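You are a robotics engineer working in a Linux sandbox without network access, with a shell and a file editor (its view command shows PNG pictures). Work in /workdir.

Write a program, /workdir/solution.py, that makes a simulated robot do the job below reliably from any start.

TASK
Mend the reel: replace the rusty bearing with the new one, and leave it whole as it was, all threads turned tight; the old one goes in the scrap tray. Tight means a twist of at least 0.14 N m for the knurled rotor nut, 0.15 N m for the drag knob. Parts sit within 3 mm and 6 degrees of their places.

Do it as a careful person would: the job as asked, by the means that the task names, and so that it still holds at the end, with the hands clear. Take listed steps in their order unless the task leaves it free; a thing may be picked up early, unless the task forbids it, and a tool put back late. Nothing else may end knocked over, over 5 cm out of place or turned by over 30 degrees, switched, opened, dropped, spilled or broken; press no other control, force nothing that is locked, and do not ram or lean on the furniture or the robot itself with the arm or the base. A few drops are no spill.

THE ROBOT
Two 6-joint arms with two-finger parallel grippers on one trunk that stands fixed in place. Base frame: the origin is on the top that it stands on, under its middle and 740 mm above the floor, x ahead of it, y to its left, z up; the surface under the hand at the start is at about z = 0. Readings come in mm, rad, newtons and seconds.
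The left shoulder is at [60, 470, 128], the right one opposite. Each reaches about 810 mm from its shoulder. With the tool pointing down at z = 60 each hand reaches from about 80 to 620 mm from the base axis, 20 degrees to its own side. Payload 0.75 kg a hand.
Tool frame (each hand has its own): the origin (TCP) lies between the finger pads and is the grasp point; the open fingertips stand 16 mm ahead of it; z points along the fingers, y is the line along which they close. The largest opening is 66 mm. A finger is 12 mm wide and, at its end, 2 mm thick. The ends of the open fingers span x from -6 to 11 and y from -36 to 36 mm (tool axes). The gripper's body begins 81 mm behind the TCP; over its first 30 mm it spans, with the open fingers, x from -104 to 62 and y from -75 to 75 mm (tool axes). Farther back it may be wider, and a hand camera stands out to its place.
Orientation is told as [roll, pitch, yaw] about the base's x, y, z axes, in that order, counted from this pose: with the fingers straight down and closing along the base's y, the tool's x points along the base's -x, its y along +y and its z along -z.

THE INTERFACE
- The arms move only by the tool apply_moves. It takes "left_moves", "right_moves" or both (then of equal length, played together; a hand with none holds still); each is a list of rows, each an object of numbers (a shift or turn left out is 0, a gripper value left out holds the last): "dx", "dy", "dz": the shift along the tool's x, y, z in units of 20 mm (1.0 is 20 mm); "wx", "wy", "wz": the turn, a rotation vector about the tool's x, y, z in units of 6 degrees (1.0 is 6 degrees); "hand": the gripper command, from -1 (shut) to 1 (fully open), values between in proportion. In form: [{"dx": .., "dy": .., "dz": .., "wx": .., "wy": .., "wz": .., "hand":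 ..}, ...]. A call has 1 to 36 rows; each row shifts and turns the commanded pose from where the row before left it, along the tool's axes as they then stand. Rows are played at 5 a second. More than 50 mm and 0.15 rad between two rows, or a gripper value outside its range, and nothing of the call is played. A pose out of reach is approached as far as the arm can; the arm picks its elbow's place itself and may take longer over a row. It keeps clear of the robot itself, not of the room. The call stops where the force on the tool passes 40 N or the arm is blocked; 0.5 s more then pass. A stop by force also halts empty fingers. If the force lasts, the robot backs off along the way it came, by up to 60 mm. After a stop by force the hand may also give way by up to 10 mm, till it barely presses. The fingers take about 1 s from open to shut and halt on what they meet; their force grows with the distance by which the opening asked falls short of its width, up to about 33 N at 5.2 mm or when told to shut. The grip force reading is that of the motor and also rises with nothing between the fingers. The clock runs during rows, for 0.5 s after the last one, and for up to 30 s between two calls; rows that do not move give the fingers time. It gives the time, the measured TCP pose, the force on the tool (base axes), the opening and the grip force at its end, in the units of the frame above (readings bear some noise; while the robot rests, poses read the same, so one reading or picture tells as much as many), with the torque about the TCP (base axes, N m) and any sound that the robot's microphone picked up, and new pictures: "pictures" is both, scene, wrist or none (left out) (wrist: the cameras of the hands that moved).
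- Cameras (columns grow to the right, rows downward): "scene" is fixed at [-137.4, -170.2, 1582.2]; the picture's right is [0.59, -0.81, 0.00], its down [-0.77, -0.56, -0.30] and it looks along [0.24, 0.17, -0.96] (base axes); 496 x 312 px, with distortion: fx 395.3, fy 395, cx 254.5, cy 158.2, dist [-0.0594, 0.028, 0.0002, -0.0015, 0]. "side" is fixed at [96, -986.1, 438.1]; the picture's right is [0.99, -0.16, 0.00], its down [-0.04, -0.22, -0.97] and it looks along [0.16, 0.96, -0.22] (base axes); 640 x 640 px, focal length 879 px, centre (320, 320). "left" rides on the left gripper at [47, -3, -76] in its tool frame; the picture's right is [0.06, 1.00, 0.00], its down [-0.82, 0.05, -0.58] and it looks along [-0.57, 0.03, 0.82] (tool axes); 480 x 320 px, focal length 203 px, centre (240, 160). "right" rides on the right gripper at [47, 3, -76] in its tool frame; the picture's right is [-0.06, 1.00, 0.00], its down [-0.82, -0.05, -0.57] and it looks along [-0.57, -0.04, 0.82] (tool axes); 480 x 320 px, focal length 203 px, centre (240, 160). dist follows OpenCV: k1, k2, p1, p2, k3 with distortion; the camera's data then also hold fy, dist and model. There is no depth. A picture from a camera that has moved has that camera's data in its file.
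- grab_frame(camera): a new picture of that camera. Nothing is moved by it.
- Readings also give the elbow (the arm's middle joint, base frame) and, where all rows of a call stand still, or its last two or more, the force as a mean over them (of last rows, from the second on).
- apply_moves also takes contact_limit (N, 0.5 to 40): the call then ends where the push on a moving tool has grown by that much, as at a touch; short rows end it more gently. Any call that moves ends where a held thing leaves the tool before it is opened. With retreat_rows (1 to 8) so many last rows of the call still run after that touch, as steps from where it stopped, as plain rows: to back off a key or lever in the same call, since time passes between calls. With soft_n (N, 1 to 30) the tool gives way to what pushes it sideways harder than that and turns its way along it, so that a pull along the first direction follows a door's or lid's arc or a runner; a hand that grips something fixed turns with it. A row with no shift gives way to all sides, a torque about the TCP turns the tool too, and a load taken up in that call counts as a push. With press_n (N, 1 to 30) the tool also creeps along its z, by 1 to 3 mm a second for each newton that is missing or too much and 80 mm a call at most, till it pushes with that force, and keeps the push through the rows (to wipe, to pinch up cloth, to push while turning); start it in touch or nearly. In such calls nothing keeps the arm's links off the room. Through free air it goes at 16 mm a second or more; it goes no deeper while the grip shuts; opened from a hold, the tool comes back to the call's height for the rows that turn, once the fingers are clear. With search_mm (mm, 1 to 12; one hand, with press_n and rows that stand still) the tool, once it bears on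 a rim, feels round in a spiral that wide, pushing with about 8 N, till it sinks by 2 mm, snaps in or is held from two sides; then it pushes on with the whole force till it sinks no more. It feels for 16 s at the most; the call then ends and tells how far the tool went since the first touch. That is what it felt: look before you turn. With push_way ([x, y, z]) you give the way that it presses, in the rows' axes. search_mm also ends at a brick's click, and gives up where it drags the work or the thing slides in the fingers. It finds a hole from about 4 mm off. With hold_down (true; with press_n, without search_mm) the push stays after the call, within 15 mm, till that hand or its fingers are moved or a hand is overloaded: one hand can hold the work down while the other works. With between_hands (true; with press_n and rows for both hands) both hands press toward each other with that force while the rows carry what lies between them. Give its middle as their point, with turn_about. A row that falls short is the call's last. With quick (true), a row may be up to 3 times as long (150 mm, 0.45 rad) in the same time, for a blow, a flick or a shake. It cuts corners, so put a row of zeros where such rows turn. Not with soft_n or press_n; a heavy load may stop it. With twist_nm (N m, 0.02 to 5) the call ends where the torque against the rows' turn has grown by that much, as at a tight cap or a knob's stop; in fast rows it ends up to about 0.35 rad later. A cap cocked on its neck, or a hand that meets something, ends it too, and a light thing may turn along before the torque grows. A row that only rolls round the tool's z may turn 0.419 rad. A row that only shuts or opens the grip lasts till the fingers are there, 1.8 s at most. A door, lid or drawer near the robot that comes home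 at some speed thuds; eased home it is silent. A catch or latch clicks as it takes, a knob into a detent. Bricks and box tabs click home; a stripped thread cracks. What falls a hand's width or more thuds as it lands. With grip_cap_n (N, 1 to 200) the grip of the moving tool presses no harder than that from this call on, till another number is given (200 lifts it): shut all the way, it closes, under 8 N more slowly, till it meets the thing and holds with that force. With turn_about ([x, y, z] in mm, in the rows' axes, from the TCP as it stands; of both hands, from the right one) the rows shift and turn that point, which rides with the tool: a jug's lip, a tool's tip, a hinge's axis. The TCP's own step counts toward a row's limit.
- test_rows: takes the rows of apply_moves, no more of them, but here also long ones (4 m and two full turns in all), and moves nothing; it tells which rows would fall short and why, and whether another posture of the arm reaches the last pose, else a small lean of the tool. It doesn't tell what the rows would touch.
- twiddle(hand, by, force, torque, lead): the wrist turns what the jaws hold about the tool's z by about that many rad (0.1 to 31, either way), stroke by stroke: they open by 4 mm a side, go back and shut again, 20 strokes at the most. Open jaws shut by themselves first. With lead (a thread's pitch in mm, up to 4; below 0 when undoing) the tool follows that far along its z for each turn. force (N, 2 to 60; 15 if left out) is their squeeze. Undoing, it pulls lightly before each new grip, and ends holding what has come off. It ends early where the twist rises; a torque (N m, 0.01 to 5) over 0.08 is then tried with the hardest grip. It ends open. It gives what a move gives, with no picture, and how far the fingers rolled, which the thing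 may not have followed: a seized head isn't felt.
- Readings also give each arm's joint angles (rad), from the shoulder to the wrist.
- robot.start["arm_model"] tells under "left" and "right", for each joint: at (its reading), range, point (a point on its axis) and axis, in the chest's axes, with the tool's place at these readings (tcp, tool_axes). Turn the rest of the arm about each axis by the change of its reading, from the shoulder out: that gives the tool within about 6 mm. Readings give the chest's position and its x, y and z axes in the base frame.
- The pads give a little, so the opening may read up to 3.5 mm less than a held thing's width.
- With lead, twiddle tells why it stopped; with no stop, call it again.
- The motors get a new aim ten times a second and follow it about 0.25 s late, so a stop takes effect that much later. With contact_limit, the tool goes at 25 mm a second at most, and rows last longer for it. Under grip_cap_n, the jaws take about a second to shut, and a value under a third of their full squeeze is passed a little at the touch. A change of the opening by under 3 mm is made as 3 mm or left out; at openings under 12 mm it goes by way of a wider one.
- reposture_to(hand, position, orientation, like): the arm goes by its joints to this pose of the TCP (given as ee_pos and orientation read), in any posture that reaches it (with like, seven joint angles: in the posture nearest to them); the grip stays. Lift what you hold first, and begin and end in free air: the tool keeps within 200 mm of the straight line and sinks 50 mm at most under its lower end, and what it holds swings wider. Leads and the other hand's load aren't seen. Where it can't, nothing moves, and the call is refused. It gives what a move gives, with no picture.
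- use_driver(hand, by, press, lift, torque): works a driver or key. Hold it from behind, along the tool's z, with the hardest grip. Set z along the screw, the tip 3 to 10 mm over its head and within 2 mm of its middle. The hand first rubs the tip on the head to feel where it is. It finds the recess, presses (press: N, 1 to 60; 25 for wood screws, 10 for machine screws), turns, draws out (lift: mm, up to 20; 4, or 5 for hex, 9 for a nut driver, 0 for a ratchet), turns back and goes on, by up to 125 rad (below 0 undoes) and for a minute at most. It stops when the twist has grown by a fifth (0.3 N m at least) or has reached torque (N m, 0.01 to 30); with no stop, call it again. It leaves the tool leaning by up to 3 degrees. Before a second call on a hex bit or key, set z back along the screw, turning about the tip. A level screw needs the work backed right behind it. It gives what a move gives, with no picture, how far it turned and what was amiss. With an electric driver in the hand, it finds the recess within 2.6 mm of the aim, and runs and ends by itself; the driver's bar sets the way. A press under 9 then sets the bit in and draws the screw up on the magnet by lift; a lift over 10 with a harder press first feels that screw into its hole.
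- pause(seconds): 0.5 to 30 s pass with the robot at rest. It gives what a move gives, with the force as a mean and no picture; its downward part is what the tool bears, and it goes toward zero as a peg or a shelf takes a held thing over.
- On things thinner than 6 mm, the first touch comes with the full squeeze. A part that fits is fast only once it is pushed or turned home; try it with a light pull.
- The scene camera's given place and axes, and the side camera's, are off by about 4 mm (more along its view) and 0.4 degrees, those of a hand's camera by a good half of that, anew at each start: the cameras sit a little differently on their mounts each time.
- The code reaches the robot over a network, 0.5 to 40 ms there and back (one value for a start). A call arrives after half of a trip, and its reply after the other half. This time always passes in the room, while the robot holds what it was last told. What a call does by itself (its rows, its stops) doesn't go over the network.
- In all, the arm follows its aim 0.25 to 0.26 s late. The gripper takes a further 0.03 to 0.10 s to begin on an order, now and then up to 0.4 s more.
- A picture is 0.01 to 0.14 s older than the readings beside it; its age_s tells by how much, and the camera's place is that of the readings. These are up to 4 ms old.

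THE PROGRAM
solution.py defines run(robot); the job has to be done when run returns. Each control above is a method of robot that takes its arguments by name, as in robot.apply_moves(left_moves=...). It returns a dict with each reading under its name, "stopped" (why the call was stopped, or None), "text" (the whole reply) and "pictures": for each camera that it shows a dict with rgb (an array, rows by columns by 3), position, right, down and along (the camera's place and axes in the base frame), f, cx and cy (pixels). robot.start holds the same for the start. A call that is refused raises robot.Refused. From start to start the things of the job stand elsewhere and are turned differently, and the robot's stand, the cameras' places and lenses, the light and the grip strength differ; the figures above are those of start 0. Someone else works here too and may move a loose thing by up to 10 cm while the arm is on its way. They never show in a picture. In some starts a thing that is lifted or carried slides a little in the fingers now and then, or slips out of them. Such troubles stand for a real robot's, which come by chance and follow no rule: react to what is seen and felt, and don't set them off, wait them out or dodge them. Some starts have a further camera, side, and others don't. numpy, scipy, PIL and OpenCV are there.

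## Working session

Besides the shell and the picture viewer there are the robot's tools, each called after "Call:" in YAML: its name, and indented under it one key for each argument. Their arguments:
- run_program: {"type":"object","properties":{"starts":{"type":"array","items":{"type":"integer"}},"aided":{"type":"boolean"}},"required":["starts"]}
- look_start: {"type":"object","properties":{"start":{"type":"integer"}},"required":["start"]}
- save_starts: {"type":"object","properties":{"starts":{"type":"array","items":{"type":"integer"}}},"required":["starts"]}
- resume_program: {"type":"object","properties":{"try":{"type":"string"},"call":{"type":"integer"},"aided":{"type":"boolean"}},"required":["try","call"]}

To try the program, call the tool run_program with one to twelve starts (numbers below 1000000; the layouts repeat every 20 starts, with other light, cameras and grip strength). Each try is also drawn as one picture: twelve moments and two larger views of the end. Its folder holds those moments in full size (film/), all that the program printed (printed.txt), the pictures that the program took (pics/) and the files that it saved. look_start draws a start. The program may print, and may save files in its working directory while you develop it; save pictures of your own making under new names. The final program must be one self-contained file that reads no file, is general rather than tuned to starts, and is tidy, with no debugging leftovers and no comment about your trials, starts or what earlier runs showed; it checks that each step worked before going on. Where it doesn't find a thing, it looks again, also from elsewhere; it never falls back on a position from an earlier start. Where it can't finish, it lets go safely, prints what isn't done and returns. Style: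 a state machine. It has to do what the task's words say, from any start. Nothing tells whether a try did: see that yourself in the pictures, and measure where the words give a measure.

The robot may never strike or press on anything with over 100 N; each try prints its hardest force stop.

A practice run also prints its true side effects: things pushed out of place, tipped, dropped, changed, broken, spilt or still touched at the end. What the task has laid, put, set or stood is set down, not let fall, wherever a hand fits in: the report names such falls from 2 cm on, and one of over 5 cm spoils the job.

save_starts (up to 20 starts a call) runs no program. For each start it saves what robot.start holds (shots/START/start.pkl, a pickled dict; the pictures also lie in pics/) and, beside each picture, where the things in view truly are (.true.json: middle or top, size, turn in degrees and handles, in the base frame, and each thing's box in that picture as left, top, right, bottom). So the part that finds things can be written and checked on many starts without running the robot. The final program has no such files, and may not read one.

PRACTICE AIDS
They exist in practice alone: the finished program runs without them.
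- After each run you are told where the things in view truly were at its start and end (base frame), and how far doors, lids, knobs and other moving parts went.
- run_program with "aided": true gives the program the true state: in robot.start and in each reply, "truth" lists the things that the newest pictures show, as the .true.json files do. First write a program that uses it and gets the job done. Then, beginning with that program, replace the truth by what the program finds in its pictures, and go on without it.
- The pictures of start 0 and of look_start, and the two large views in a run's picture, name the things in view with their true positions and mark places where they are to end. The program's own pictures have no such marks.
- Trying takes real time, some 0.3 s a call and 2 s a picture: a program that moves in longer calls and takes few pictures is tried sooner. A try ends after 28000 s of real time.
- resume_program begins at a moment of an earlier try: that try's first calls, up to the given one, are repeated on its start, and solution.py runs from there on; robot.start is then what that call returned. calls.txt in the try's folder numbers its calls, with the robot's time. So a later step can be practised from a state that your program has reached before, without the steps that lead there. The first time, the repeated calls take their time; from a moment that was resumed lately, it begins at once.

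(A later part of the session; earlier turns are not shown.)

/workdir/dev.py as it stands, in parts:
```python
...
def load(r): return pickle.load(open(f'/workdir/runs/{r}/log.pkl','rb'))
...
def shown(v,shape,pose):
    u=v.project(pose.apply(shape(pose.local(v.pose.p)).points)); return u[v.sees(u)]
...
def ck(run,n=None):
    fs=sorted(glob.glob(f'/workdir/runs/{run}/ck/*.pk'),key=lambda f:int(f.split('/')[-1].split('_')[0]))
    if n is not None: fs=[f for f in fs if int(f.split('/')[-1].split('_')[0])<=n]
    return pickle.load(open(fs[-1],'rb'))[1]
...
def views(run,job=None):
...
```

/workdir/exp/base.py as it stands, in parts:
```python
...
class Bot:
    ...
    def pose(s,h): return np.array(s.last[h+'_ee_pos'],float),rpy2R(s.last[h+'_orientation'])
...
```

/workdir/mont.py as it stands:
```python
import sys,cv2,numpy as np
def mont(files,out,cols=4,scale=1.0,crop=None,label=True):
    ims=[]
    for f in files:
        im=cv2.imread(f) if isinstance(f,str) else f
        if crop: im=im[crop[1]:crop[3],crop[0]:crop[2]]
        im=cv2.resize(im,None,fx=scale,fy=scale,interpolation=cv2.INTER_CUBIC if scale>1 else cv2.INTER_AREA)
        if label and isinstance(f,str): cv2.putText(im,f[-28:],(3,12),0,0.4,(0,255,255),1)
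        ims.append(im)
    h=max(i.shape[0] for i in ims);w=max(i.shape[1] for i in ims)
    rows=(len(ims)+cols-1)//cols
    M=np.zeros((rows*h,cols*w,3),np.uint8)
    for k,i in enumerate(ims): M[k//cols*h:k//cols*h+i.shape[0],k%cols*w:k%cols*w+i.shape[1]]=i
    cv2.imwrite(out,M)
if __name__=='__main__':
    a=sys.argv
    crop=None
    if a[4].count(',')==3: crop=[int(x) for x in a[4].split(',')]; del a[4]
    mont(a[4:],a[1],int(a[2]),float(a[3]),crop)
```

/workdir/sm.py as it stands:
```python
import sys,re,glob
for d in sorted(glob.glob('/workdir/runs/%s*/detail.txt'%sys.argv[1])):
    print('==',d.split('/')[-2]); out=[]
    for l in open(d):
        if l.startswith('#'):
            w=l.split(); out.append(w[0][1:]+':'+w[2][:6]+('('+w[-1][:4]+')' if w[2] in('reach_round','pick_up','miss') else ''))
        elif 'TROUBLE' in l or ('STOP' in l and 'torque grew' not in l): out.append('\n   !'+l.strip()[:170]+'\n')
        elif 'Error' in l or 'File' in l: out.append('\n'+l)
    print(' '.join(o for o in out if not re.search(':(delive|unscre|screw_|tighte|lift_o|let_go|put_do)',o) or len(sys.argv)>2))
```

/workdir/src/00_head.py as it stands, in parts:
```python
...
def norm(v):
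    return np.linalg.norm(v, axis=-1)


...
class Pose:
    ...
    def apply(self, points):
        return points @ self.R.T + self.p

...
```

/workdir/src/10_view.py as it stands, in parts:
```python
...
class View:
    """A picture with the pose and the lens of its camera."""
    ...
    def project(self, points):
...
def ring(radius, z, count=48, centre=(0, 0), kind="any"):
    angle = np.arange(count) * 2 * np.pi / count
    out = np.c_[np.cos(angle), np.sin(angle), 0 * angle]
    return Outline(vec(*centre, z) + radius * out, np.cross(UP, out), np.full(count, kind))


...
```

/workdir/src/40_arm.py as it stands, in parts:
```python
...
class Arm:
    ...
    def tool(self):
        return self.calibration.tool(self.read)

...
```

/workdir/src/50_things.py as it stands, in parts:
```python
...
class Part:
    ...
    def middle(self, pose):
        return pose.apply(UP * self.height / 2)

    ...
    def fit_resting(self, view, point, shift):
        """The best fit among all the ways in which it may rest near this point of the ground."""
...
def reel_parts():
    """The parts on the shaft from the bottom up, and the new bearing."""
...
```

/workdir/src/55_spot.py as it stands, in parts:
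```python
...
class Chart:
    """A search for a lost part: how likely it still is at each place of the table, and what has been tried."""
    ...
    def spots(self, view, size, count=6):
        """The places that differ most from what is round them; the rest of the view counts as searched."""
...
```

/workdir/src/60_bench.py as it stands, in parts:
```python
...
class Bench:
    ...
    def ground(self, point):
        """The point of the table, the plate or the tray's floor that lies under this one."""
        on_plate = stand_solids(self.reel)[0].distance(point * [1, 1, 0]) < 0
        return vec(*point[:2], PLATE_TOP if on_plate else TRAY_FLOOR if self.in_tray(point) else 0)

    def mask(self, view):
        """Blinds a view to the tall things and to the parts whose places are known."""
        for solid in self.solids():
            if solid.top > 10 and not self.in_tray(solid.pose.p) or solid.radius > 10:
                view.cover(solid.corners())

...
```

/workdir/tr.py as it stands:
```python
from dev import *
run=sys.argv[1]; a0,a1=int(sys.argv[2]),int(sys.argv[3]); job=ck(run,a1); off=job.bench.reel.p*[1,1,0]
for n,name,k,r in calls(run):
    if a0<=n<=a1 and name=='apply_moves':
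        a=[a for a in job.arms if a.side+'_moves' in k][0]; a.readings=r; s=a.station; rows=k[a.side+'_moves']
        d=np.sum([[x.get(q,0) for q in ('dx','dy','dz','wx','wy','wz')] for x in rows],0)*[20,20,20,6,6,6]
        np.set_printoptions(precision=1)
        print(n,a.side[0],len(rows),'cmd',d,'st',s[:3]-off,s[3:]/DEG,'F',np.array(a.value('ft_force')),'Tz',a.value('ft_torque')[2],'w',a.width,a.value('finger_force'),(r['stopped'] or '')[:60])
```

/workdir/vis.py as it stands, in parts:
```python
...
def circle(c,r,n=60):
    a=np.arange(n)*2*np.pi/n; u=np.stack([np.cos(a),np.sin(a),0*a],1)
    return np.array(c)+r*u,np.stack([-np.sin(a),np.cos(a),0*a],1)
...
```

```bash
cd /workdir; python sm.py 020_start1/ ; python sm.py 020_start4; sed -n '/^#[0-9]* .* pick_up new/,$p' runs/020_start1/detail.txt | grep -v "align reel" | cut -c1-170 | head -120
```

```text
== 020_start4
0:survey 21:reach_(knob) 
   !#77 TROUBLE the drag knob is not made out in the fingers | st [ -1.8   1.3 226.1] [-0.1  0.1] F [ 0.  -2.2  1.3] Tz 0.01 w 38.1 32.4
 77:recove 95:reach_(pack) 126:reach_(spoo) 165:reach_(nut) 243:reach_(roto) 287:reach_(bear) 328:pick_u(bear) 355:scrap 371:pick_u(bear) 385:slide_ 435:pick_u(roto) 450:slide_ 498:pick_u(nut) 513:slide_ 592:pick_u(spoo) 
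   !#611 STOP stopped in row 6 (left hand): the held thing left the tool; the commanded pose is now the
 
   !#611 TROUBLE the left arm was stopped in row 6 (left hand): the held thing left the tool; the commanded pose is now the measured one | st [-61.8 154.6  83.3] [0.  0.2] F 
 611:recove 614:miss(spoo) 615:search 615:inspec 618:pick_u(spoo) 633:slide_ 673:pick_u(pack) 688:slide_ 709:pick_u(knob) 725:slide_ 779:withdr
#419 t=589 pick_up new bearing
  grasp left [149.7  -0.5  23.5] [27.8  0. ] gap 16.1
  #423 sight new bearing sup 0.84 n 127 [ 0.8  1.1 -1.4] [ 0.   0.1 -0. ] at [149.4  -0.   -1.4] tilt 0
  #425 sight new bearing sup 0.86 n 129 [-0.   0.2  0.8] [ 0.3 -0.5  0. ] at [149.4   0.2  -0.5] tilt 1
  #432 creep False | st [ -39.9 -100.1   23.3] [27.7  0.1] F [-0.2 -2.   1.9] Tz 0.0 w 43.8 0.1
  #435 check_hold new bearing sup 0.84 n 102 [ 0.9  0.5 -0.3] [ 0.5 -0.8 -0. ] held [ 0.4  0.  23.4] -1.2
#435 t=615 deliver new bearing
#435 t=615 slide_on new bearing
  #436 STOP stopped in row 5 (left hand): the held thing left the tool; the commanded pose is now the  
  #436 TROUBLE the left arm was stopped in row 5 (left hand): the held thing left the tool; the commanded pose is now the measured one | st [ -42.  -102.1  184.7] [27.6 -
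#436 t=617 recover new bearing
#439 t=620 miss new bearing
  #440 resting new bearing sup 0.63 n 95 [-1.  -0.8  0.1] [0. 0. 0.] at [151.5  -8.3   0.1] tilt 0
  #440 resting new bearing sup 0.52 n 99 [ 0.9  6.7 13.9] [0. 0. 0.] at [ 255.9 -168.3   13.9] tilt 97
  #440 resting new bearing sup 0.57 n 109 [ -2.1 -15.5   6.5] [0. 0. 0.] at [ 317.9 -168.     6.5] tilt 42
  #440 resting new bearing sup 0.64 n 125 [ -8.8 -15.6  13.8] [0. 0. 0.] at [ 206.2 -100.6   17.8] tilt 84
  #440 resting new bearing sup 0.84 n 160 [-12.   -7.5  13.9] [0. 0. 0.] at [ 210.5 -122.5   17.9] tilt 77
  #440 resting new bearing sup 0.89 n 172 [-14.8   3.7  11.6] [0. 0. 0.] at [ 217.7 -138.8   15.6] tilt 77
#440 t=621 search new bearing
#440 t=621 inspect new bearing
  #441 TROUBLE the left arm has no clear way | st [ -45.5 -102.6  199.1] [27.4 -1.1] F [ 1.5 -6.1  1.3] Tz -0.01 w 66.0 0.1
#441 t=627 recover new bearing
#443 t=630 search new bearing
#443 t=630 inspect new bearing
  #444 TROUBLE the left arm has no clear way | st [ -47.6 -102.   213.6] [27.3 -1.6] F [ 0.   2.6 -3.6] Tz -0.01 w 66.0 0.0
#444 t=631 recover new bearing
#446 t=634 search new bearing
  #449 resting new bearing sup 0.82 n 160 [-2.3 12.7 13. ] [0. 0. 0.] at [ 247.7 -167.3   13. ] tilt 85
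  #449 resting new bearing sup 0.76 n 143 [-6.8 -7.  12.1] [0. 0. 0.] at [ 208.2 -102.    16.1] tilt 92
  #449 resting new bearing sup 0.75 n 113 [-5.8 -0.3 -0.2] [0. 0. 0.] at [151.7  -7.8  -0.2] tilt 0
  #449 resting new bearing sup 0.82 n 165 [-8.9 -7.6 14.8] [0. 0. 0.] at [ 221.1 -142.6   18.8] tilt 94
  #449 resting new bearing sup 0.58 n 93 [ 1.2 -7.6 14.3] [0. 0. 0.] at [ 58.7 -35.1  14.3] tilt 84
  #449 resting new bearing sup 0.60 n 79 [-13.5 -14.6  14.1] [0. 0. 0.] at [41.5 17.9 14.1] tilt 96
#449 t=643 search new bearing
#449 t=643 inspect new bearing
  #452 resting new bearing sup 0.77 n 144 [ 4.3 15.5 12.5] [0. 0. 0.] at [ 232.9 -124.2   16.5] tilt 91
#452 t=653 search new bearing
#452 t=653 inspect new bearing
  #453 TROUBLE the left arm has no clear way | st [  21.4 -173.4   96.8] [-74.2   0.6] F [ 0.1  0.3 -1.2] Tz -0.01 w 66.0 0.1
#453 t=655 recover new bearing
#455 t=658 search new bearing
#455 t=658 inspect new bearing
  #458 resting new bearing sup 0.55 n 105 [10.   1.5 16.1] [0. 0. 0.] at [225.6 -97.5  20.1] tilt 84
#458 t=663 search new bearing
  #459 TROUBLE the left arm has no clear way | st [  18.4 -175.2   91.3] [-124.8    0.2] F [-2.   5.7 -2.2] Tz -0.02 w 66.0 0.1
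#459 t=665 recover new bearing
#461 t=668 search new bearing
  #462 TROUBLE the left arm has no clear way | st [  17.2 -171.1  106.5] [-124.9    0.5] F [-2.8  6.9 -2.5] Tz -0.04 w 66.0 0.0
#462 t=669 recover new bearing
#464 t=672 search new bearing
  #465 TROUBLE the left arm has no clear way | st [  14.2 -166.2  119.5] [-124.9    1. ] F [-0.3 -2.7 -0.2] Tz 0.01 w 66.0 0.0
#465 t=674 recover new bearing
#467 t=677 search new bearing
  #468 TROUBLE the left arm has no clear way | st [  13.1 -162.5  129. ] [-124.9    0.7] F [-0.4  1.1 -1.6] Tz -0.01 w 66.0 0.0
#468 t=678 recover new bearing
#470 t=681 search new bearing
  #473 resting new bearing sup 0.73 n 147 [ 5.5 -7.2 16.4] [0. 0. 0.] at [ 240.5 -159.7   20.4] tilt 90
  #473 resting new bearing sup 0.91 n 177 [-5.8  3.7  6.2] [0. 0. 0.] at [259.2 -43.8  10.2] tilt 36
  #473 resting new bearing sup 0.89 n 172 [ 3.4  1.1 14.9] [0. 0. 0.] at [ 228.4 -123.9   18.9] tilt 75
  #473 resting new bearing sup 0.93 n 189 [15.5 -5.8 16. ] [0. 0. 0.] at [313.  -53.3  16. ] tilt 95
  #473 resting new bearing sup 0.72 n 139 [-12.2  -1.8  14.4] [0. 0. 0.] at [197.8 -76.8  18.4] tilt 87
  #473 resting new bearing sup 0.76 n 153 [-12.7   2.3  13.5] [0. 0. 0.] at [312.3 -92.7  13.5] tilt 83
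#473 t=686 search new bearing
#473 t=686 inspect new bearing
  #476 resting new bearing sup 0.73 n 125 [ 8.5 -1.2 18.1] [0. 0. 0.] at [314.3 -57.8  18.1] tilt 90
#476 t=698 pick_up new bearing
  grasp right [298.4 -64.6  28.6] [23.2 40. ] gap -1.3
  #476 TROUBLE no hand gets at the new bearing | st [ 105.4 -138.5   89.4] [-64.8  -0.3] F [-4.4  9.8 -1.6] Tz -0.01 w 66.0 0.3
#476 t=698 recover new bearing
#478 t=701 pick_up new bearing
  grasp right [298.4 -64.6  28.6] [23.2 40. ] gap -1.3
  #478 TROUBLE no hand gets at the new bearing | st [ 102.9 -135.1  100.5] [-65.    0.1] F [ 5.  -9.5  1. ] Tz -0.02 w 42.9 0.0
#478 t=701 recover new bearing
#480 t=703 pick_up new bearing
  grasp right [298.4 -64.6  28.6] [23.2 40. ] gap -1.3
  #480 TROUBLE no hand gets at the new bearing | st [ 101.1 -132.2  107.1] [-65.1  -0.4] F [ 0.3 -0.7 -2.3] Tz -0.02 w 42.9 0.0
#480 t=703 recover new bearing
#482 t=706 pick_up new bearing
  grasp right [298.4 -64.6  28.6] [23.2 40. ] gap -1.3
  #482 TROUBLE no hand gets at the new bearing | st [  98.8 -129.   114.2] [-65.   -0.9] F [ 0.8 -2.4 -2.3] Tz -0.01 w 42.9 0.0
#482 t=706 recover new bearing
#484 t=708 pick_up new bearing
  grasp right [298.4 -64.6  28.6] [23.2 40. ] gap -1.3
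  #484 TROUBLE no hand gets at the new bearing | st [  97.5 -127.7  121.1] [-65.   -0.5] F [ 0.1 -1.5 -2.9] Tz 0.02 w 42.9 0.1
#484 t=708 recover new bearing
#486 t=709 withdraw new bearing
```

View /workdir/runs/020_start1/film.png

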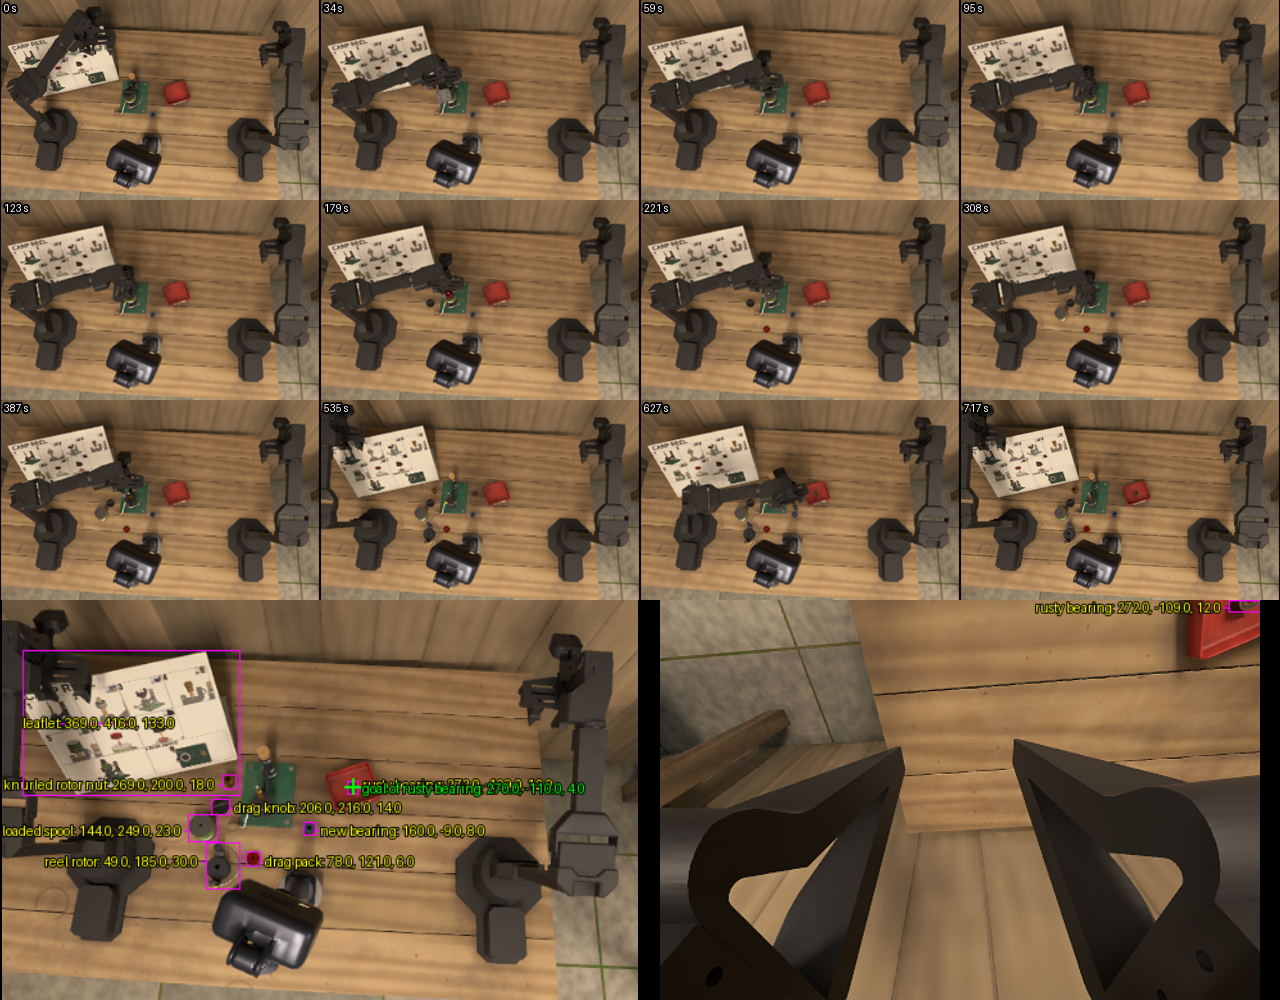

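```bash
cd /workdir; cat > g4.py <<'EOF'
from dev import *
# labelled candidates -> /tmp/cands.pk
cases=(('019_start9',85,100,'drag knob',(317,252)),('019_start9',257,272,'rotor nut',(74,138)),('019_start9',350,362,'rusty bearing',None),('019_start12',80,95,'drag knob',(330,247)),('019_start10',118,131,'drag pack',(280,261)),('019_start11',240,250,'rotor nut',(86,163)),('019_start9',128,143,'drag pack',(141,240)),('019_start9',170,185,'spool',(227,247)),('019_start9',307,322,'rotor',(152,81)),('020_start1',439,477,'new bearing',(151.5,-8)),('020_start4',614,618,'spool',0),
 ('018_start0',1,24,'new bearing',0),('018_start2',1,25,'new bearing',0),('020_start16',1,25,'new bearing',0),('020_start19',1,25,'new bearing',0),('020_start13',290,345,'rusty bearing',1),('020_start14',290,365,'rusty bearing',1))
out=[]
for run,lo,hi,name,true in cases[int(sys.argv[1])::2]:
    job=ck(run,max(lo,30) if true!=1 else hi+2); b=job.bench; st,new=reel_parts()
    for p in b.parts:
        q=[q for q in st+[new] if q.name==p.name][0]
        for k in ('rings','body','tilts','clarity'): setattr(p,k,getattr(q,k))
    part=[p for p in b.parts if p.name==name][0]
    if true==0: true=[p for p in ck(run,max(hi,30)+1).bench.parts if p.name==name][0].pose.p[:2]
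    elif true==1: true=part.pose.p[:2]
    part.place='lost'
    for n,a,v,r in views(run,job):
        if not lo<=n<=hi or a.width<part.width+5: continue
        b.mask(v); ch=Chart(a.tool.p,[])
        for p in ch.spots(v,part.width):
            f=part.fit_resting(v,b.ground(p),0.2*part.width)
            out.append(dict(run=run,n=n,name=name,f=f,p=b.ground(p),true=true is not None and norm(part.middle(f.pose)[:2]-true)<9,rgb=np.uint8(v.rgb),pose=v.pose,blind=v.blind,pic={k:x for k,x in r['pictures'][a.side].items() if k!='rgb'}))
pickle.dump(out,open('/tmp/cands%s.pk'%sys.argv[1],'wb')); print(len(out),sum(o['true'] for o in out))
EOF
time (python g4.py 0 & python g4.py 1; wait)
```

```text
258 21
294 27
real	2m46.914s
user	5m8.003s
sys	0m1.428s
```

```bash
cd /workdir; grep -n -B8 -A3 "TROUBLE" runs/020_start1/detail.txt | grep -v "align reel" | cut -c1-190 | sed -n 1,36p; grep -B5 -A3 "not made out" runs/020_start4/detail.txt | cut -c1-170;  grep -B5 -A6 "no clear" runs/020_start16/detail.txt | cut -c1-170
```

```text
70-  #196 turn False 3.328 | st [ -0.1   0.2 162.1] [79.6 -0.2] F [ 0.3 -2.2  1.8] Tz -0.02 w 26.4 22.7
71-  #200 turn False 4.16 | st [ -0.1  -0.1 163.1] [79.6 -0.2] F [ 0.2  0.1 -0.8] Tz -0.06 w 26.4 22.8
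72-  #204 turn False 4.992 | st [  0.1   0.1 164.3] [80.  -0.3] F [-1.   1.8  0.3] Tz -0.04 w 26.4 22.6
73-  #208 turn False 5.824 | st [ -0.   -0.3 165.4] [80.  -0.4] F [-0.9 -0.8  0.5] Tz 0.01 w 26.4 22.6
74-  #212 turn False 6.0 | st [ -0.1   0.4 166.1] [79.7 -0.3] F [-0.3  1.5  0. ] Tz 0.0 w 26.4 23.0
75-#213 t=347 lift_off rotor nut
76-  #218 creep False foot [ -0.3   0.6 135.6] | st [ -0.1   0.8 176.7] [80.2 -0.1] F [-0.8  0.  -3.6] Tz -0.04 w 26.1 32.6
77-  #220 STOP stopped in row 1 (left hand): the held thing left the tool; the commanded pose is now the  
78:  #220 TROUBLE the left arm was stopped in row 1 (left hand): the held thing left the tool; the commanded pose is now the measured one | st [ -0.1   0.2 185.9] [80.1 -0.4] F [-1.5  1.7  0
79-#220 t=352 recover rotor nut
80-#223 t=356 miss rotor nut
82-  #227 sight rotor nut sup 0.81 n 75 [ 0.  -0.7  3.3] [ 1.3 -0.4  0. ] at [190.4 100.2 128.3] tilt 1
83-#227 t=360 reach_round rotor nut
85-  #230 sight rotor nut sup 0.84 n 81 [ 0.1 -0.7  3.3] [ 1.4 -0.5  0. ] at [190.5 100.2 128.3] tilt 1
86-  #238 creep False | st [ -0.4   0.5 162.9] [0.6 0. ] F [ 0.3 -1.3  1.7] Tz -0.02 w 43.2 0.1
87-#238 t=371 unscrew rotor nut
88-  #242 STOP stopped in row 6 (left hand): the held thing left the tool; the commanded pose is now the  
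89:  #242 TROUBLE the left arm was stopped in row 6 (left hand): the held thing left the tool; the commanded pose is now the measured one | st [ 12.9  15.9 164.8] [-126.7   -2.9] F [-1.5  0.
90-#242 t=378 recover rotor nut
91-#244 t=380 reach_round rotor nut
--
158-  #425 sight new bearing sup 0.86 n 129 [-0.   0.2  0.8] [ 0.3 -0.5  0. ] at [149.4   0.2  -0.5] tilt 1
159-  #432 creep False | st [ -39.9 -100.1   23.3] [27.7  0.1] F [-0.2 -2.   1.9] Tz 0.0 w 43.8 0.1
161-  #435 check_hold new bearing sup 0.84 n 102 [ 0.9  0.5 -0.3] [ 0.5 -0.8 -0. ] held [ 0.4  0.  23.4] -1.2
162-#435 t=615 deliver new bearing
163-#435 t=615 slide_on new bearing
164-  #436 STOP stopped in row 5 (left hand): the held thing left the tool; the commanded pose is now the  
165:  #436 TROUBLE the left arm was stopped in row 5 (left hand): the held thing left the tool; the commanded pose is now the measured one | st [ -42.  -102.1  184.7] [27.6 -0.2] F [ 0.  -4.
166-#436 t=617 recover new bearing
167-#439 t=620 miss new bearing
169-  #440 resting new bearing sup 0.63 n 95 [-1.  -0.8  0.1] [0. 0. 0.] at [151.5  -8.3   0.1] tilt 0
170-  #440 resting new bearing sup 0.52 n 99 [ 0.9  6.7 13.9] [0. 0. 0.] at [ 255.9 -168.3   13.9] tilt 97
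171-  #440 resting new bearing sup 0.57 n 109 [ -2.1 -15.5   6.5] [0. 0. 0.] at [ 317.9 -168.     6.5] tilt 42
172-  #440 resting new bearing sup 0.64 n 125 [ -8.8 -15.6  13.8] [0. 0. 0.] at [ 206.2 -100.6   17.8] tilt 84
173-  #440 resting new bearing sup 0.84 n 160 [-12.   -7.5  13.9] [0. 0. 0.] at [ 210.5 -122.5   17.9] tilt 77
174-  #440 resting new bearing sup 0.89 n 172 [-14.8   3.7  11.6] [0. 0. 0.] at [ 217.7 -138.8   15.6] tilt 77
  #73 creep False foot [ -0.1   0.4 198.5] | st [ -1.    0.3 215.4] [72.7  0.1] F [-0.7  1.7 -3.7] Tz 0.01 w 38.1 32.6
  #75 creep False foot [ -0.3  -0.6 210.4] | st [ -1.2  -0.7 227.2] [72.6 -0.1] F [-0.3  2.4 -2.7] Tz -0.01 w 38.1 32.5
  #77 align reel sup 0.83 n 126 [-0.3  0.5 -0. ] [-0.   0.1 -0.1]
  #77 check_hold drag knob sup 0.54 n 29 [-0.6  0.3 -0.4] [-0.1  1.9  0. ] held [ 0.2 -0.5 17.3] 2.0
  #77 check_hold drag knob sup 0.54 n 29 [-0.7  0.3 -0.3] [-0.1  2.   0. ] held [ 0.3 -0.5 17.2] 2.1
  #77 TROUBLE the drag knob is not made out in the fingers | st [ -1.8   1.3 226.1] [-0.1  0.1] F [ 0.  -2.2  1.3] Tz 0.01 w 38.1 32.4
#77 t=150 recover drag knob
  #80 creep False foot [ -0.3   0.5 215. ] | st [ -0.7   1.3 231.8] [-0.   0.3] F [-1.   4.8 -2.8] Tz -0.01 w 38.1 33.3
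#81 t=153 put_down drag knob
  #399 align reel sup 0.80 n 94 [-0.4  0.2 -0. ] [ 0.1 -0.  -0. ]
  #399 check_hold new bearing sup 0.81 n 114 [-0.1 -0.   0. ] [0.2 0.7 0.1] held [ 8.3 -0.  20.4] 33.5
#399 t=546 deliver new bearing
#399 t=546 put_down new bearing
  spot [116.9  -3.2   0. ]
  #399 TROUBLE the right arm has no clear way | st [-55.3 -27.1  62.2] [-0.4 33. ] F [ 0.4 -1.5 -3.6] Tz 0.07 w 26.4 33.1
#399 t=546 recover new bearing
#401 t=549 put_down new bearing
  spot [164.5  -3.2   0. ]
  #403 align reel sup 0.72 n 54 [ 0.3 -1.1  0.5] [ 0.  -0.2 -0.2]
  #403 check_hold new bearing sup 0.86 n 120 [ 0.4  0.7 -0.2] [ 0.7 -0.4  0. ] held [ 7.8 -0.  21. ] 32.7
  #411 creep True foot [-87.4 -46.3  -0.1] | st [-89.8 -50.6  21.7] [60.3 33.2] F [-0.4 -2.9  9.6] Tz -0.1 w 26.4 33.2
```

```bash
cd /workdir; python tr.py 020_start1 218 256 | cut -c1-210; sed -n '/^#244/,/put_down/p' runs/020_start1/detail.txt | cut -c1-170
```

```text
218 l 1 cmd [-1.2  0.4 -9.2  0.6  0.8 -0.1] st [ -0.1   0.7 176.6] [80.2 -0.1] F [-0.8  0.  -3.6] Tz -0.04 w 26.1 32.6 
219 l 1 cmd [ 0.8  1.5 -8.2  0.   0.1  0.2] st [ -0.6   0.3 183.5] [80.  -0.4] F [ 0.3  0.9 -3.4] Tz -0.03 w 27.3 0.1 
220 l 1 cmd [-0.3 -0.2 -7.5 -0.  -0.  -0.1] st [ -0.1   0.1 185.9] [80.1 -0.4] F [-1.5  1.7  0. ] Tz 0.01 w 5.4 32.9 stopped in row 1 (left hand): the held thing left the tool; 
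221 l 2 cmd [ 1.2 -0.7 -8.6  0.7  1.2  0.4] st [ -0.1   0.1 185.9] [80.  -0.4] F [ 0.   2.9 -8.5] Tz 0.04 w 5.4 33.1 
222 l 2 cmd [ 0.  -0.  -0.   0.   0.   0.1] st [  0.1  -0.6 186.6] [79.7 -0.5] F [ 0.4 -0.1 -2. ] Tz 0.0 w 43.2 0.0 
223 l 6 cmd [ -2.   -1.8 -49.4   0.8   1.1  -0.5] st [  0.2  -1.9 232.3] [79.5 -1.4] F [-1.   0.3 -3.2] Tz 0.02 w 43.2 0.1 
224 l 2 cmd [ 1.7  0.2  8.3 -0.6 -0.8  0.5] st [  0.2  -2.  233.4] [79.2 -1.6] F [ 0.5 -0.8  0.3] Tz 0.01 w 43.2 0.1 
225 l 1 cmd [-2.5  1.2 17.3 -1.5 -2.9  0.1] st [  0.5   1.4 225.3] [79.2 -0.2] F [ 0.7 -0.2  1. ] Tz 0.0 w 43.2 0.1 
226 l 1 cmd [ 4.  -1.8 -4.6  0.6  0.8  0.1] st [  0.3   0.3 223.4] [79.1  0.1] F [-0.6  2.8 -1.4] Tz 0.02 w 43.2 0.0 
227 l 1 cmd [0. 0. 0. 0. 0. 0.] st [  0.3   0.  223.5] [79.1  0.1] F [ 0.3  3.8 -1.5] Tz 0.05 w 43.2 0.0 
228 l 2 cmd [-2.8  0.9 -3.7  0.3  0.6  0.1] st [  0.4  -0.2 223.7] [78.8  0.1] F [ 0.5 -0.8  1.2] Tz 0.0 w 43.2 0.2 
229 l 1 cmd [-0.  0. -0. -0. -0. -0.] st [  0.4  -0.2 223.7] [78.8  0.1] F [-0.1 -1.5  0.8] Tz 0.01 w 43.2 0.0 
230 l 1 cmd [0. 0. 0. 0. 0. 0.] st [  0.4  -0.2 223.7] [78.8  0.1] F [ 0.8 -1.5  0.8] Tz 0.03 w 43.2 0.1 
231 l 15 cmd [ 1.2 -2.1 47.  -1.1 -0.2 79.4] st [  1.   -1.6 185.9] [0.1 0.1] F [-0.2 -0.2  2.2] Tz 0.0 w 43.2 0.1 
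232 l 1 cmd [  0.8   3.5 -13.2   1.7  -0.8  -1. ] st [  0.6  -0.7 184.7] [0.2 0. ] F [ 2.1 -6.2  0.6] Tz -0.01 w 43.2 0.1 
233 l 1 cmd [ 0.1  0.3 -0.6  0.1 -0.  -0. ] st [  0.6  -0.5 185.1] [0.2 0. ] F [ 2.2 -5.   0.5] Tz -0.02 w 43.2 0.1 
234 l 1 cmd [ 0.3  0.   4.7  0.  -0.   0.1] st [  0.4   0.3 182. ] [0.2 0. ] F [ 1.8 -6.7  1.7] Tz -0.03 w 43.2 0.1 
235 l 1 cmd [ 0.2 -0.2  3.8  0.1 -0.1  0. ] st [  0.4  -0.  177.8] [0.3 0.1] F [ 3.1 -6.7  1.2] Tz -0.02 w 43.2 0.0 
236 l 1 cmd [ 0.3 -2.1 18.7 -1.9  0.9  0.2] st [  0.5   0.1 173.4] [ 0.7 -0.1] F [-0.9 -0.9  2.8] Tz 0.0 w 43.2 0.1 
237 l 1 cmd [ 2.  -1.   4.4 -0.  -0.   0.3] st [ -0.5  -0.1 167.9] [ 0.7 -0. ] F [ 1.1 -1.   3.3] Tz 0.01 w 43.2 0.1 
238 l 1 cmd [-1.8  0.7  4.3 -0.   0.  -0.3] st [ -0.4   0.5 162.9] [0.6 0. ] F [ 0.3 -1.3  1.7] Tz -0.02 w 43.2 0.1 
239 l 10 cmd [  0.    0.    0.    0.    0.  221.1] st [  1.1   0.9 162. ] [-219.4    0. ] F [ 0.  -0.2  1.4] Tz -0.01 w 43.2 0.0 
240 l 1 cmd [ 1.7  3.8 -6.1 -0.5  0.5  0.5] st [ -0.3  -0.3 164. ] [-220.7    0. ] F [-1.8  4.6 -1.5] Tz -0.01 w 43.2 0.3 
241 l 2 cmd [-1.5 -2.2 -3.9 -0.1  0.6 -0.3] st [  0.1   0.3 164.4] [-220.7    0.1] F [ 0.6 -1.1 -0.3] Tz 0.03 w 26.1 33.1 
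242 l 14 cmd [   0.    0.    0.    0.    0. -300.] st [ 12.9  15.9 164.8] [-126.7   -2.9] F [-1.5  0.8 -0.6] Tz -0.04 w 0.0 25.6 stopped in row 6 (left hand): the held thing left the tool; 
243 l 2 cmd [-0.2  1.  -7.3 -1.1 -0.7  0.2] st [ 12.8  16.  166. ] [-125.7   -2.8] F [-1.6  1.5 -3.2] Tz 0.01 w 43.2 0.0 
244 l 1 cmd [  1.6  -0.2 -20.8  -2.2  -0.4   0.1] st [ 12.8  16.  181.2] [-125.9   -2.5] F [ 0.   0.4 -2.8] Tz -0.01 w 43.2 0.2 
245 l 2 cmd [-0.4 -0.3  9.   1.2  0.4 -1.1] st [ 13.   14.6 181.9] [-125.3   -2.5] F [ 1.7 -2.6  0.9] Tz -0.02 w 43.2 0.1 
246 l 27 cmd [  -1.6   -6.7  -47.8    3.6   -4.4 -126.8] st [  0.3  -1.1 225.8] [1.5 0.5] F [ 3.  -5.9  2.6] Tz -0.02 w 43.2 0.1 
247 l 1 cmd [0. 0. 0. 0. 0. 0.] st [  0.3  -1.1 225.8] [1.5 0.5] F [ 1.7 -6.6  2.4] Tz -0.02 w 43.2 0.0 
248 l 6 cmd [ 0.6 -3.8 53.  -1.9  1.4  1.9] st [ -0.6  -0.8 184.5] [ 0.3 -0.2] F [ 0.  -0.9  2.3] Tz 0.01 w 43.2 0.1 
249 l 1 cmd [-0.9 -2.5 -5.2  0.4 -0.7  0.3] st [  0.6  -0.5 184.4] [ 0.2 -0.1] F [-1.4  6.  -2.9] Tz 0.04 w 43.2 0.0 
250 l 1 cmd [ 2.   2.3  9.2 -0.5  0.3 -0.6] st [  0.   -0.8 179.2] [0.3 0.2] F [ 1.8 -2.1  1.5] Tz -0.03 w 43.2 0.1 
251 l 1 cmd [-1.7  0.8  4.9 -0.2  0.1 -0.3] st [  0.8  -0.8 176.4] [0.6 0.1] F [-0.9 -1.8  2.8] Tz 0.01 w 43.2 0.0 
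252 l 1 cmd [ 0.5  2.4 -9.8  1.8 -0.9 -0.1] st [  0.6   0.4 171.8] [0.5 0.1] F [ 2.8 -6.3  1.2] Tz 0.01 w 43.2 0.0 
253 l 1 cmd [ 0.2 -0.1  3.3  0.1 -0.1  0. ] st [  0.5   0.4 169.9] [0.5 0.1] F [ 2.6 -6.3  1.7] Tz 0.0 w 43.2 0.1 
254 l 1 cmd [ 0.4 -1.8 18.9 -1.9  0.9  0.2] st [  1.3   0.4 164.4] [0.6 0.3] F [-0.7 -2.6  2.1] Tz 0.0 w 43.2 0.1 
255 l 1 cmd [ 2.5 -1.3  0.2  0.1  0.2  0.3] st [ -0.1  -0.2 162.6] [0.5 0.2] F [0.5 0.6 1.5] Tz -0.03 w 43.2 0.1 
256 l 1 cmd [-3.3 -1.7 -5.4  0.6 -0.2  0.2] st [ -0.   -0.3 162.5] [0.5 0. ] F [-1.7  4.9 -1.6] Tz -0.02 w 43.2 0.1 
#244 t=380 reach_round rotor nut
  #247 align reel sup 0.87 n 149 [ 0.   0.1 -0.1] [-0. -0.  0.]
  #247 sight rotor nut sup 0.76 n 71 [ 0.2  0.3 -0.5] [ 0.1  0.1 -0. ] at [190.6 101.1 124.5] tilt 0
  #254 creep False | st [  1.3   0.3 164.4] [0.6 0.3] F [-0.7 -2.6  2.1] Tz 0.0 w 43.2 0.1
#257 t=396 unscrew rotor nut
  #261 turn False 6.0 | st [  0.3   0.2 163.4] [78.9 -0. ] F [0.3 0.9 0.2] Tz -0.02 w 26.7 33.4
#262 t=405 lift_off rotor nut
  #267 creep False foot [  0.    0.2 134. ] | st [  0.4   0.2 172.4] [78.9 -0.2] F [-1.7  0.8 -4.3] Tz -0.02 w 26.7 32.5
  #277 creep False foot [ -0.   -0.1 210. ] | st [  0.4  -0.2 248.4] [79.2 -0.1] F [-2.2  5.4 -4.1] Tz -0.02 w 26.7 32.6
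  #279 align reel sup 0.80 n 102 [-0.2  0.1 -0.1] [ 0.  0. -0.]
  #279 check_hold rotor nut sup 0.80 n 72 [-0.4 -0.4  0.1] [-0.1  0.4 -0. ] held [ 0.4  0.  38.3] 0.3
#279 t=421 deliver rotor nut
#279 t=421 put_down rotor nut
```

```bash
cd /workdir; cat > g5.py <<'EOF'
from dev import *
C=pickle.load(open('/tmp/cands0.pk','rb'))+pickle.load(open('/tmp/cands1.pk','rb'))
st,new=reel_parts(); P={p.name:p for p in st+[new]}
def feats(c):
    v=View(dict(c['pic'],rgb=c['rgb'])); v.pose=c['pose']; v.blind=c['blind']; part=P[c['name']]; f=c['f']
    body=np.vstack([ring(r,z,24).points for r,*e in part.body for z in e if r>10])
    hull=cv2.convexHull(np.int32(np.rint(v.project(f.pose.apply(body)))))
    m=cv2.fillConvexPoly(np.zeros(v.blind.shape,np.uint8),hull,1)
    din=cv2.distanceTransform(m,cv2.DIST_L2,3); dout=cv2.distanceTransform(1-m,cv2.DIST_L2,3)
    im=np.log(cv2.GaussianBlur(v.rgb,(0,0),.8)+12); im=im-.5*im.mean(2,keepdims=True)
    size=np.sqrt(m.sum())
    a=im[(din>1.5)&(v.blind==0)]; b=im[(dout>2.5)&(dout<3+.35*size)&(v.blind==0)]
    if len(a)<20 or len(b)<20: return 0,0,0,0,0
    a=a[::len(a)//200+1]; b=b[::len(b)//400+1]
    D=norm(a[:,None]-b[None]); d=np.percentile(D,5,axis=1); d2=np.percentile(D,12,axis=1)
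    return np.median(d),np.percentile(d,75),np.median(d2),(v.blind[m>0]==0).mean(),size
rows=[]
for c in C:
    part=P[c['name']]; c['x']=feats(c); c['s']=c['f'].support/part.clarity
for c in C:
    if c['true']: print('T',c['run'][-9:],c['n'],c['name'],'s%.2f'%c['s'],np.round(c['x'],2),'t%.0f'%np.degrees(np.arccos(c['f'].pose.R[2,2])))
for k in range(3):
    F=sorted([c for c in C if not c['true'] and c['s']>.68 and c['f'].count>30],key=lambda c:-c['x'][k]); print(k,len(F),[round(float(c['x'][k]),2) for c in F[:25]])
F=sorted([c for c in C if not c['true'] and c['s']>.68 and c['f'].count>30],key=lambda c:-c['x'][0])
ims=[]
for c in F[:24]+sorted([c for c in C if c['true']],key=lambda c:c['x'][0])[:16]:
    v=View(dict(c['pic'],rgb=c['rgb'])); v.pose=c['pose']; v.blind=c['blind']; u=shown(v,P[c['name']].outline,c['f'].pose); m=u.mean(0); k=100/(np.ptp(u,axis=0).max()+8)
    M=np.array([[k,0,100-k*m[0]],[0,k,100-k*m[1]]]); rgb=v.rgb*np.where(v.blind>0,.5,1)[...,None]; im=cv2.warpAffine(np.uint8(255*(rgb[...,::-1]/255)**.7),M,(200,200),flags=cv2.INTER_CUBIC)
    for p in u[::2]: cv2.circle(im,tuple(int(x) for x in M@[*p,1]),1,(0,255,0) if c['true'] else (255,0,255),-1)
    cv2.putText(im,'%s s%.2f d%.2f'%(c['name'][-7:],c['s'],c['x'][0]),(2,12),0,.45,(0,255,255),1); ims.append(im)
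cv2.imwrite('v/a.jpg',np.vstack([np.hstack(ims[i:i+8]) for i in range(0,40,8)]))
EOF
python g5.py
```

```text
T 19_start9 88 drag knob s1.22 [ 0.29  0.3   0.37  1.   30.51] t128
T 19_start9 90 drag knob s1.22 [ 0.31  0.32  0.4   1.   30.07] t128
T 19_start9 92 drag knob s1.25 [ 0.23  0.27  0.35  1.   27.48] t128
T 19_start9 96 drag knob s1.23 [ 0.32  0.33  0.4   1.   39.4 ] t128
T 19_start9 98 drag knob s1.23 [ 0.35  0.36  0.43  1.   53.15] t128
T 9_start10 120 drag pack s0.98 [ 0.94  0.97  0.95  0.73 26.19] t0
T 9_start10 128 drag pack s1.16 [ 0.87  0.92  0.88  0.67 32.88] t25
T 9_start10 130 drag pack s1.16 [ 0.96  0.97  0.97  0.67 41.44] t26
T 19_start9 131 drag pack s1.18 [ 0.98  1.01  1.04  1.   23.09] t0
T 19_start9 133 drag pack s0.89 [ 1.09  1.14  1.17  1.   25.57] t0
T 19_start9 135 drag pack s1.01 [ 0.88  0.95  0.91  1.   25.2 ] t0
T 19_start9 139 drag pack s1.01 [ 0.98  1.    1.11  1.   31.75] t0
T 19_start9 141 drag pack s1.08 [ 1.16  1.2   1.25  1.   40.16] t0
T 19_start9 310 rotor s1.22 [ 0.23  0.24  0.35  1.   40.06] t0
T 19_start9 312 rotor s1.32 [ 0.21  0.23  0.42  1.   39.33] t0
T 19_start9 314 rotor s1.22 [ 0.21  0.22  0.31  1.   40.51] t0
T 19_start9 318 rotor s1.08 [ 0.28  0.29  0.38  1.   58.45] t0
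T 19_start9 320 rotor s1.15 [ 0.31  0.32  0.48  1.   74.14] t0
T 20_start4 615 spool s1.07 [ 0.3   0.31  0.36  1.   85.28] t0
T 20_start4 618 spool s1.07 [ 0.29  0.31  0.32  1.   85.1 ] t0
T 0_start19 10 new bearing s0.95 [ 0.43  0.49  0.44  1.   15.52] t99
T 0_start19 15 new bearing s0.84 [ 0.23  0.29  0.4   1.   19.21] t90
T 0_start14 335 rusty bearing s1.17 [ 0.19  0.4   0.23  1.   36.88] t0
T 0_start14 341 rusty bearing s0.78 [ 0.25  0.47  0.28  1.   23.71] t0
T 0_start14 345 rusty bearing s0.93 [ 0.19  0.58  0.26  1.   30.55] t0
T 0_start14 348 rusty bearing s1.04 [ 0.19  0.28  0.22  1.   39.  ] t0
T 0_start14 350 rusty bearing s1.01 [ 0.17  0.25  0.2   1.   52.09] t0
T 19_start9 260 rotor nut s1.03 [ 0.54  0.8   0.6   1.   29.19] t92
T 19_start9 268 rotor nut s1.04 [ 0.57  0.7   0.65  1.   34.48] t88
T 19_start9 270 rotor nut s0.94 [ 0.62  0.74  0.69  1.   44.31] t89
T 9_start12 82 drag knob s1.16 [ 0.46  0.47  0.7   1.   25.61] t128
T 9_start12 84 drag knob s1.14 [ 0.51  0.53  0.68  1.   25.75] t128
T 9_start12 86 drag knob s1.20 [ 0.32  0.33  0.6   1.   27.13] t128
T 9_start12 90 drag knob s1.19 [ 0.51  0.52  0.7   1.   35.26] t128
T 9_start12 92 drag knob s1.19 [ 0.57  0.59  0.65  1.   43.27] t128
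T 9_start11 242 rotor nut s1.09 [ 0.41  0.67  0.45  1.   23.94] t180
T 9_start11 246 rotor nut s1.11 [ 0.43  0.71  0.46  1.   19.77] t180
T 19_start9 173 spool s1.10 [ 0.28  0.28  0.28  1.   45.43] t0
T 19_start9 175 spool s1.16 [ 0.29  0.3   0.3   1.   48.56] t0
T 19_start9 175 spool s1.18 [ 0.29  0.3   0.3   1.   48.54] t0
T 19_start9 177 spool s1.12 [ 0.29  0.36  0.31  1.   43.7 ] t0
T 19_start9 177 spool s1.11 [ 0.29  0.36  0.31  1.   43.7 ] t0
T 19_start9 181 spool s1.13 [ 0.29  0.29  0.31  1.   65.44] t0
T 19_start9 183 spool s1.10 [ 0.26  0.28  0.3   1.   85.91] t0
T 20_start1 440 new bearing s0.66 [ 0.5   0.62  0.69  1.   20.76] t90
T 20_start1 449 new bearing s0.89 [ 0.56  0.7   0.59  1.   25.98] t0
T 20_start1 458 new bearing s0.99 [ 0.53  0.64  0.55  1.   46.24] t0
T 0_start16 17 new bearing s0.92 [ 0.63  0.69  0.65  0.9  16.31] t90
0 347 [0.6, 0.55, 0.55, 0.54, 0.49, 0.47, 0.41, 0.39, 0.36, 0.34, 0.34, 0.33, 0.33, 0.3, 0.29, 0.28, 0.28, 0.28, 0.28, 0.27, 0.26, 0.26, 0.26, 0.26, 0.25]
1 347 [1.09, 0.84, 0.72, 0.72, 0.65, 0.51, 0.5, 0.47, 0.47, 0.46, 0.46, 0.46, 0.46, 0.44, 0.44, 0.43, 0.42, 0.41, 0.39, 0.38, 0.37, 0.37, 0.36, 0.36, 0.34]
2 347 [0.9, 0.68, 0.63, 0.62, 0.59, 0.58, 0.57, 0.56, 0.56, 0.54, 0.54, 0.53, 0.51, 0.5, 0.47, 0.47, 0.46, 0.46, 0.45, 0.45, 0.44, 0.44, 0.43, 0.42, 0.41]
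```

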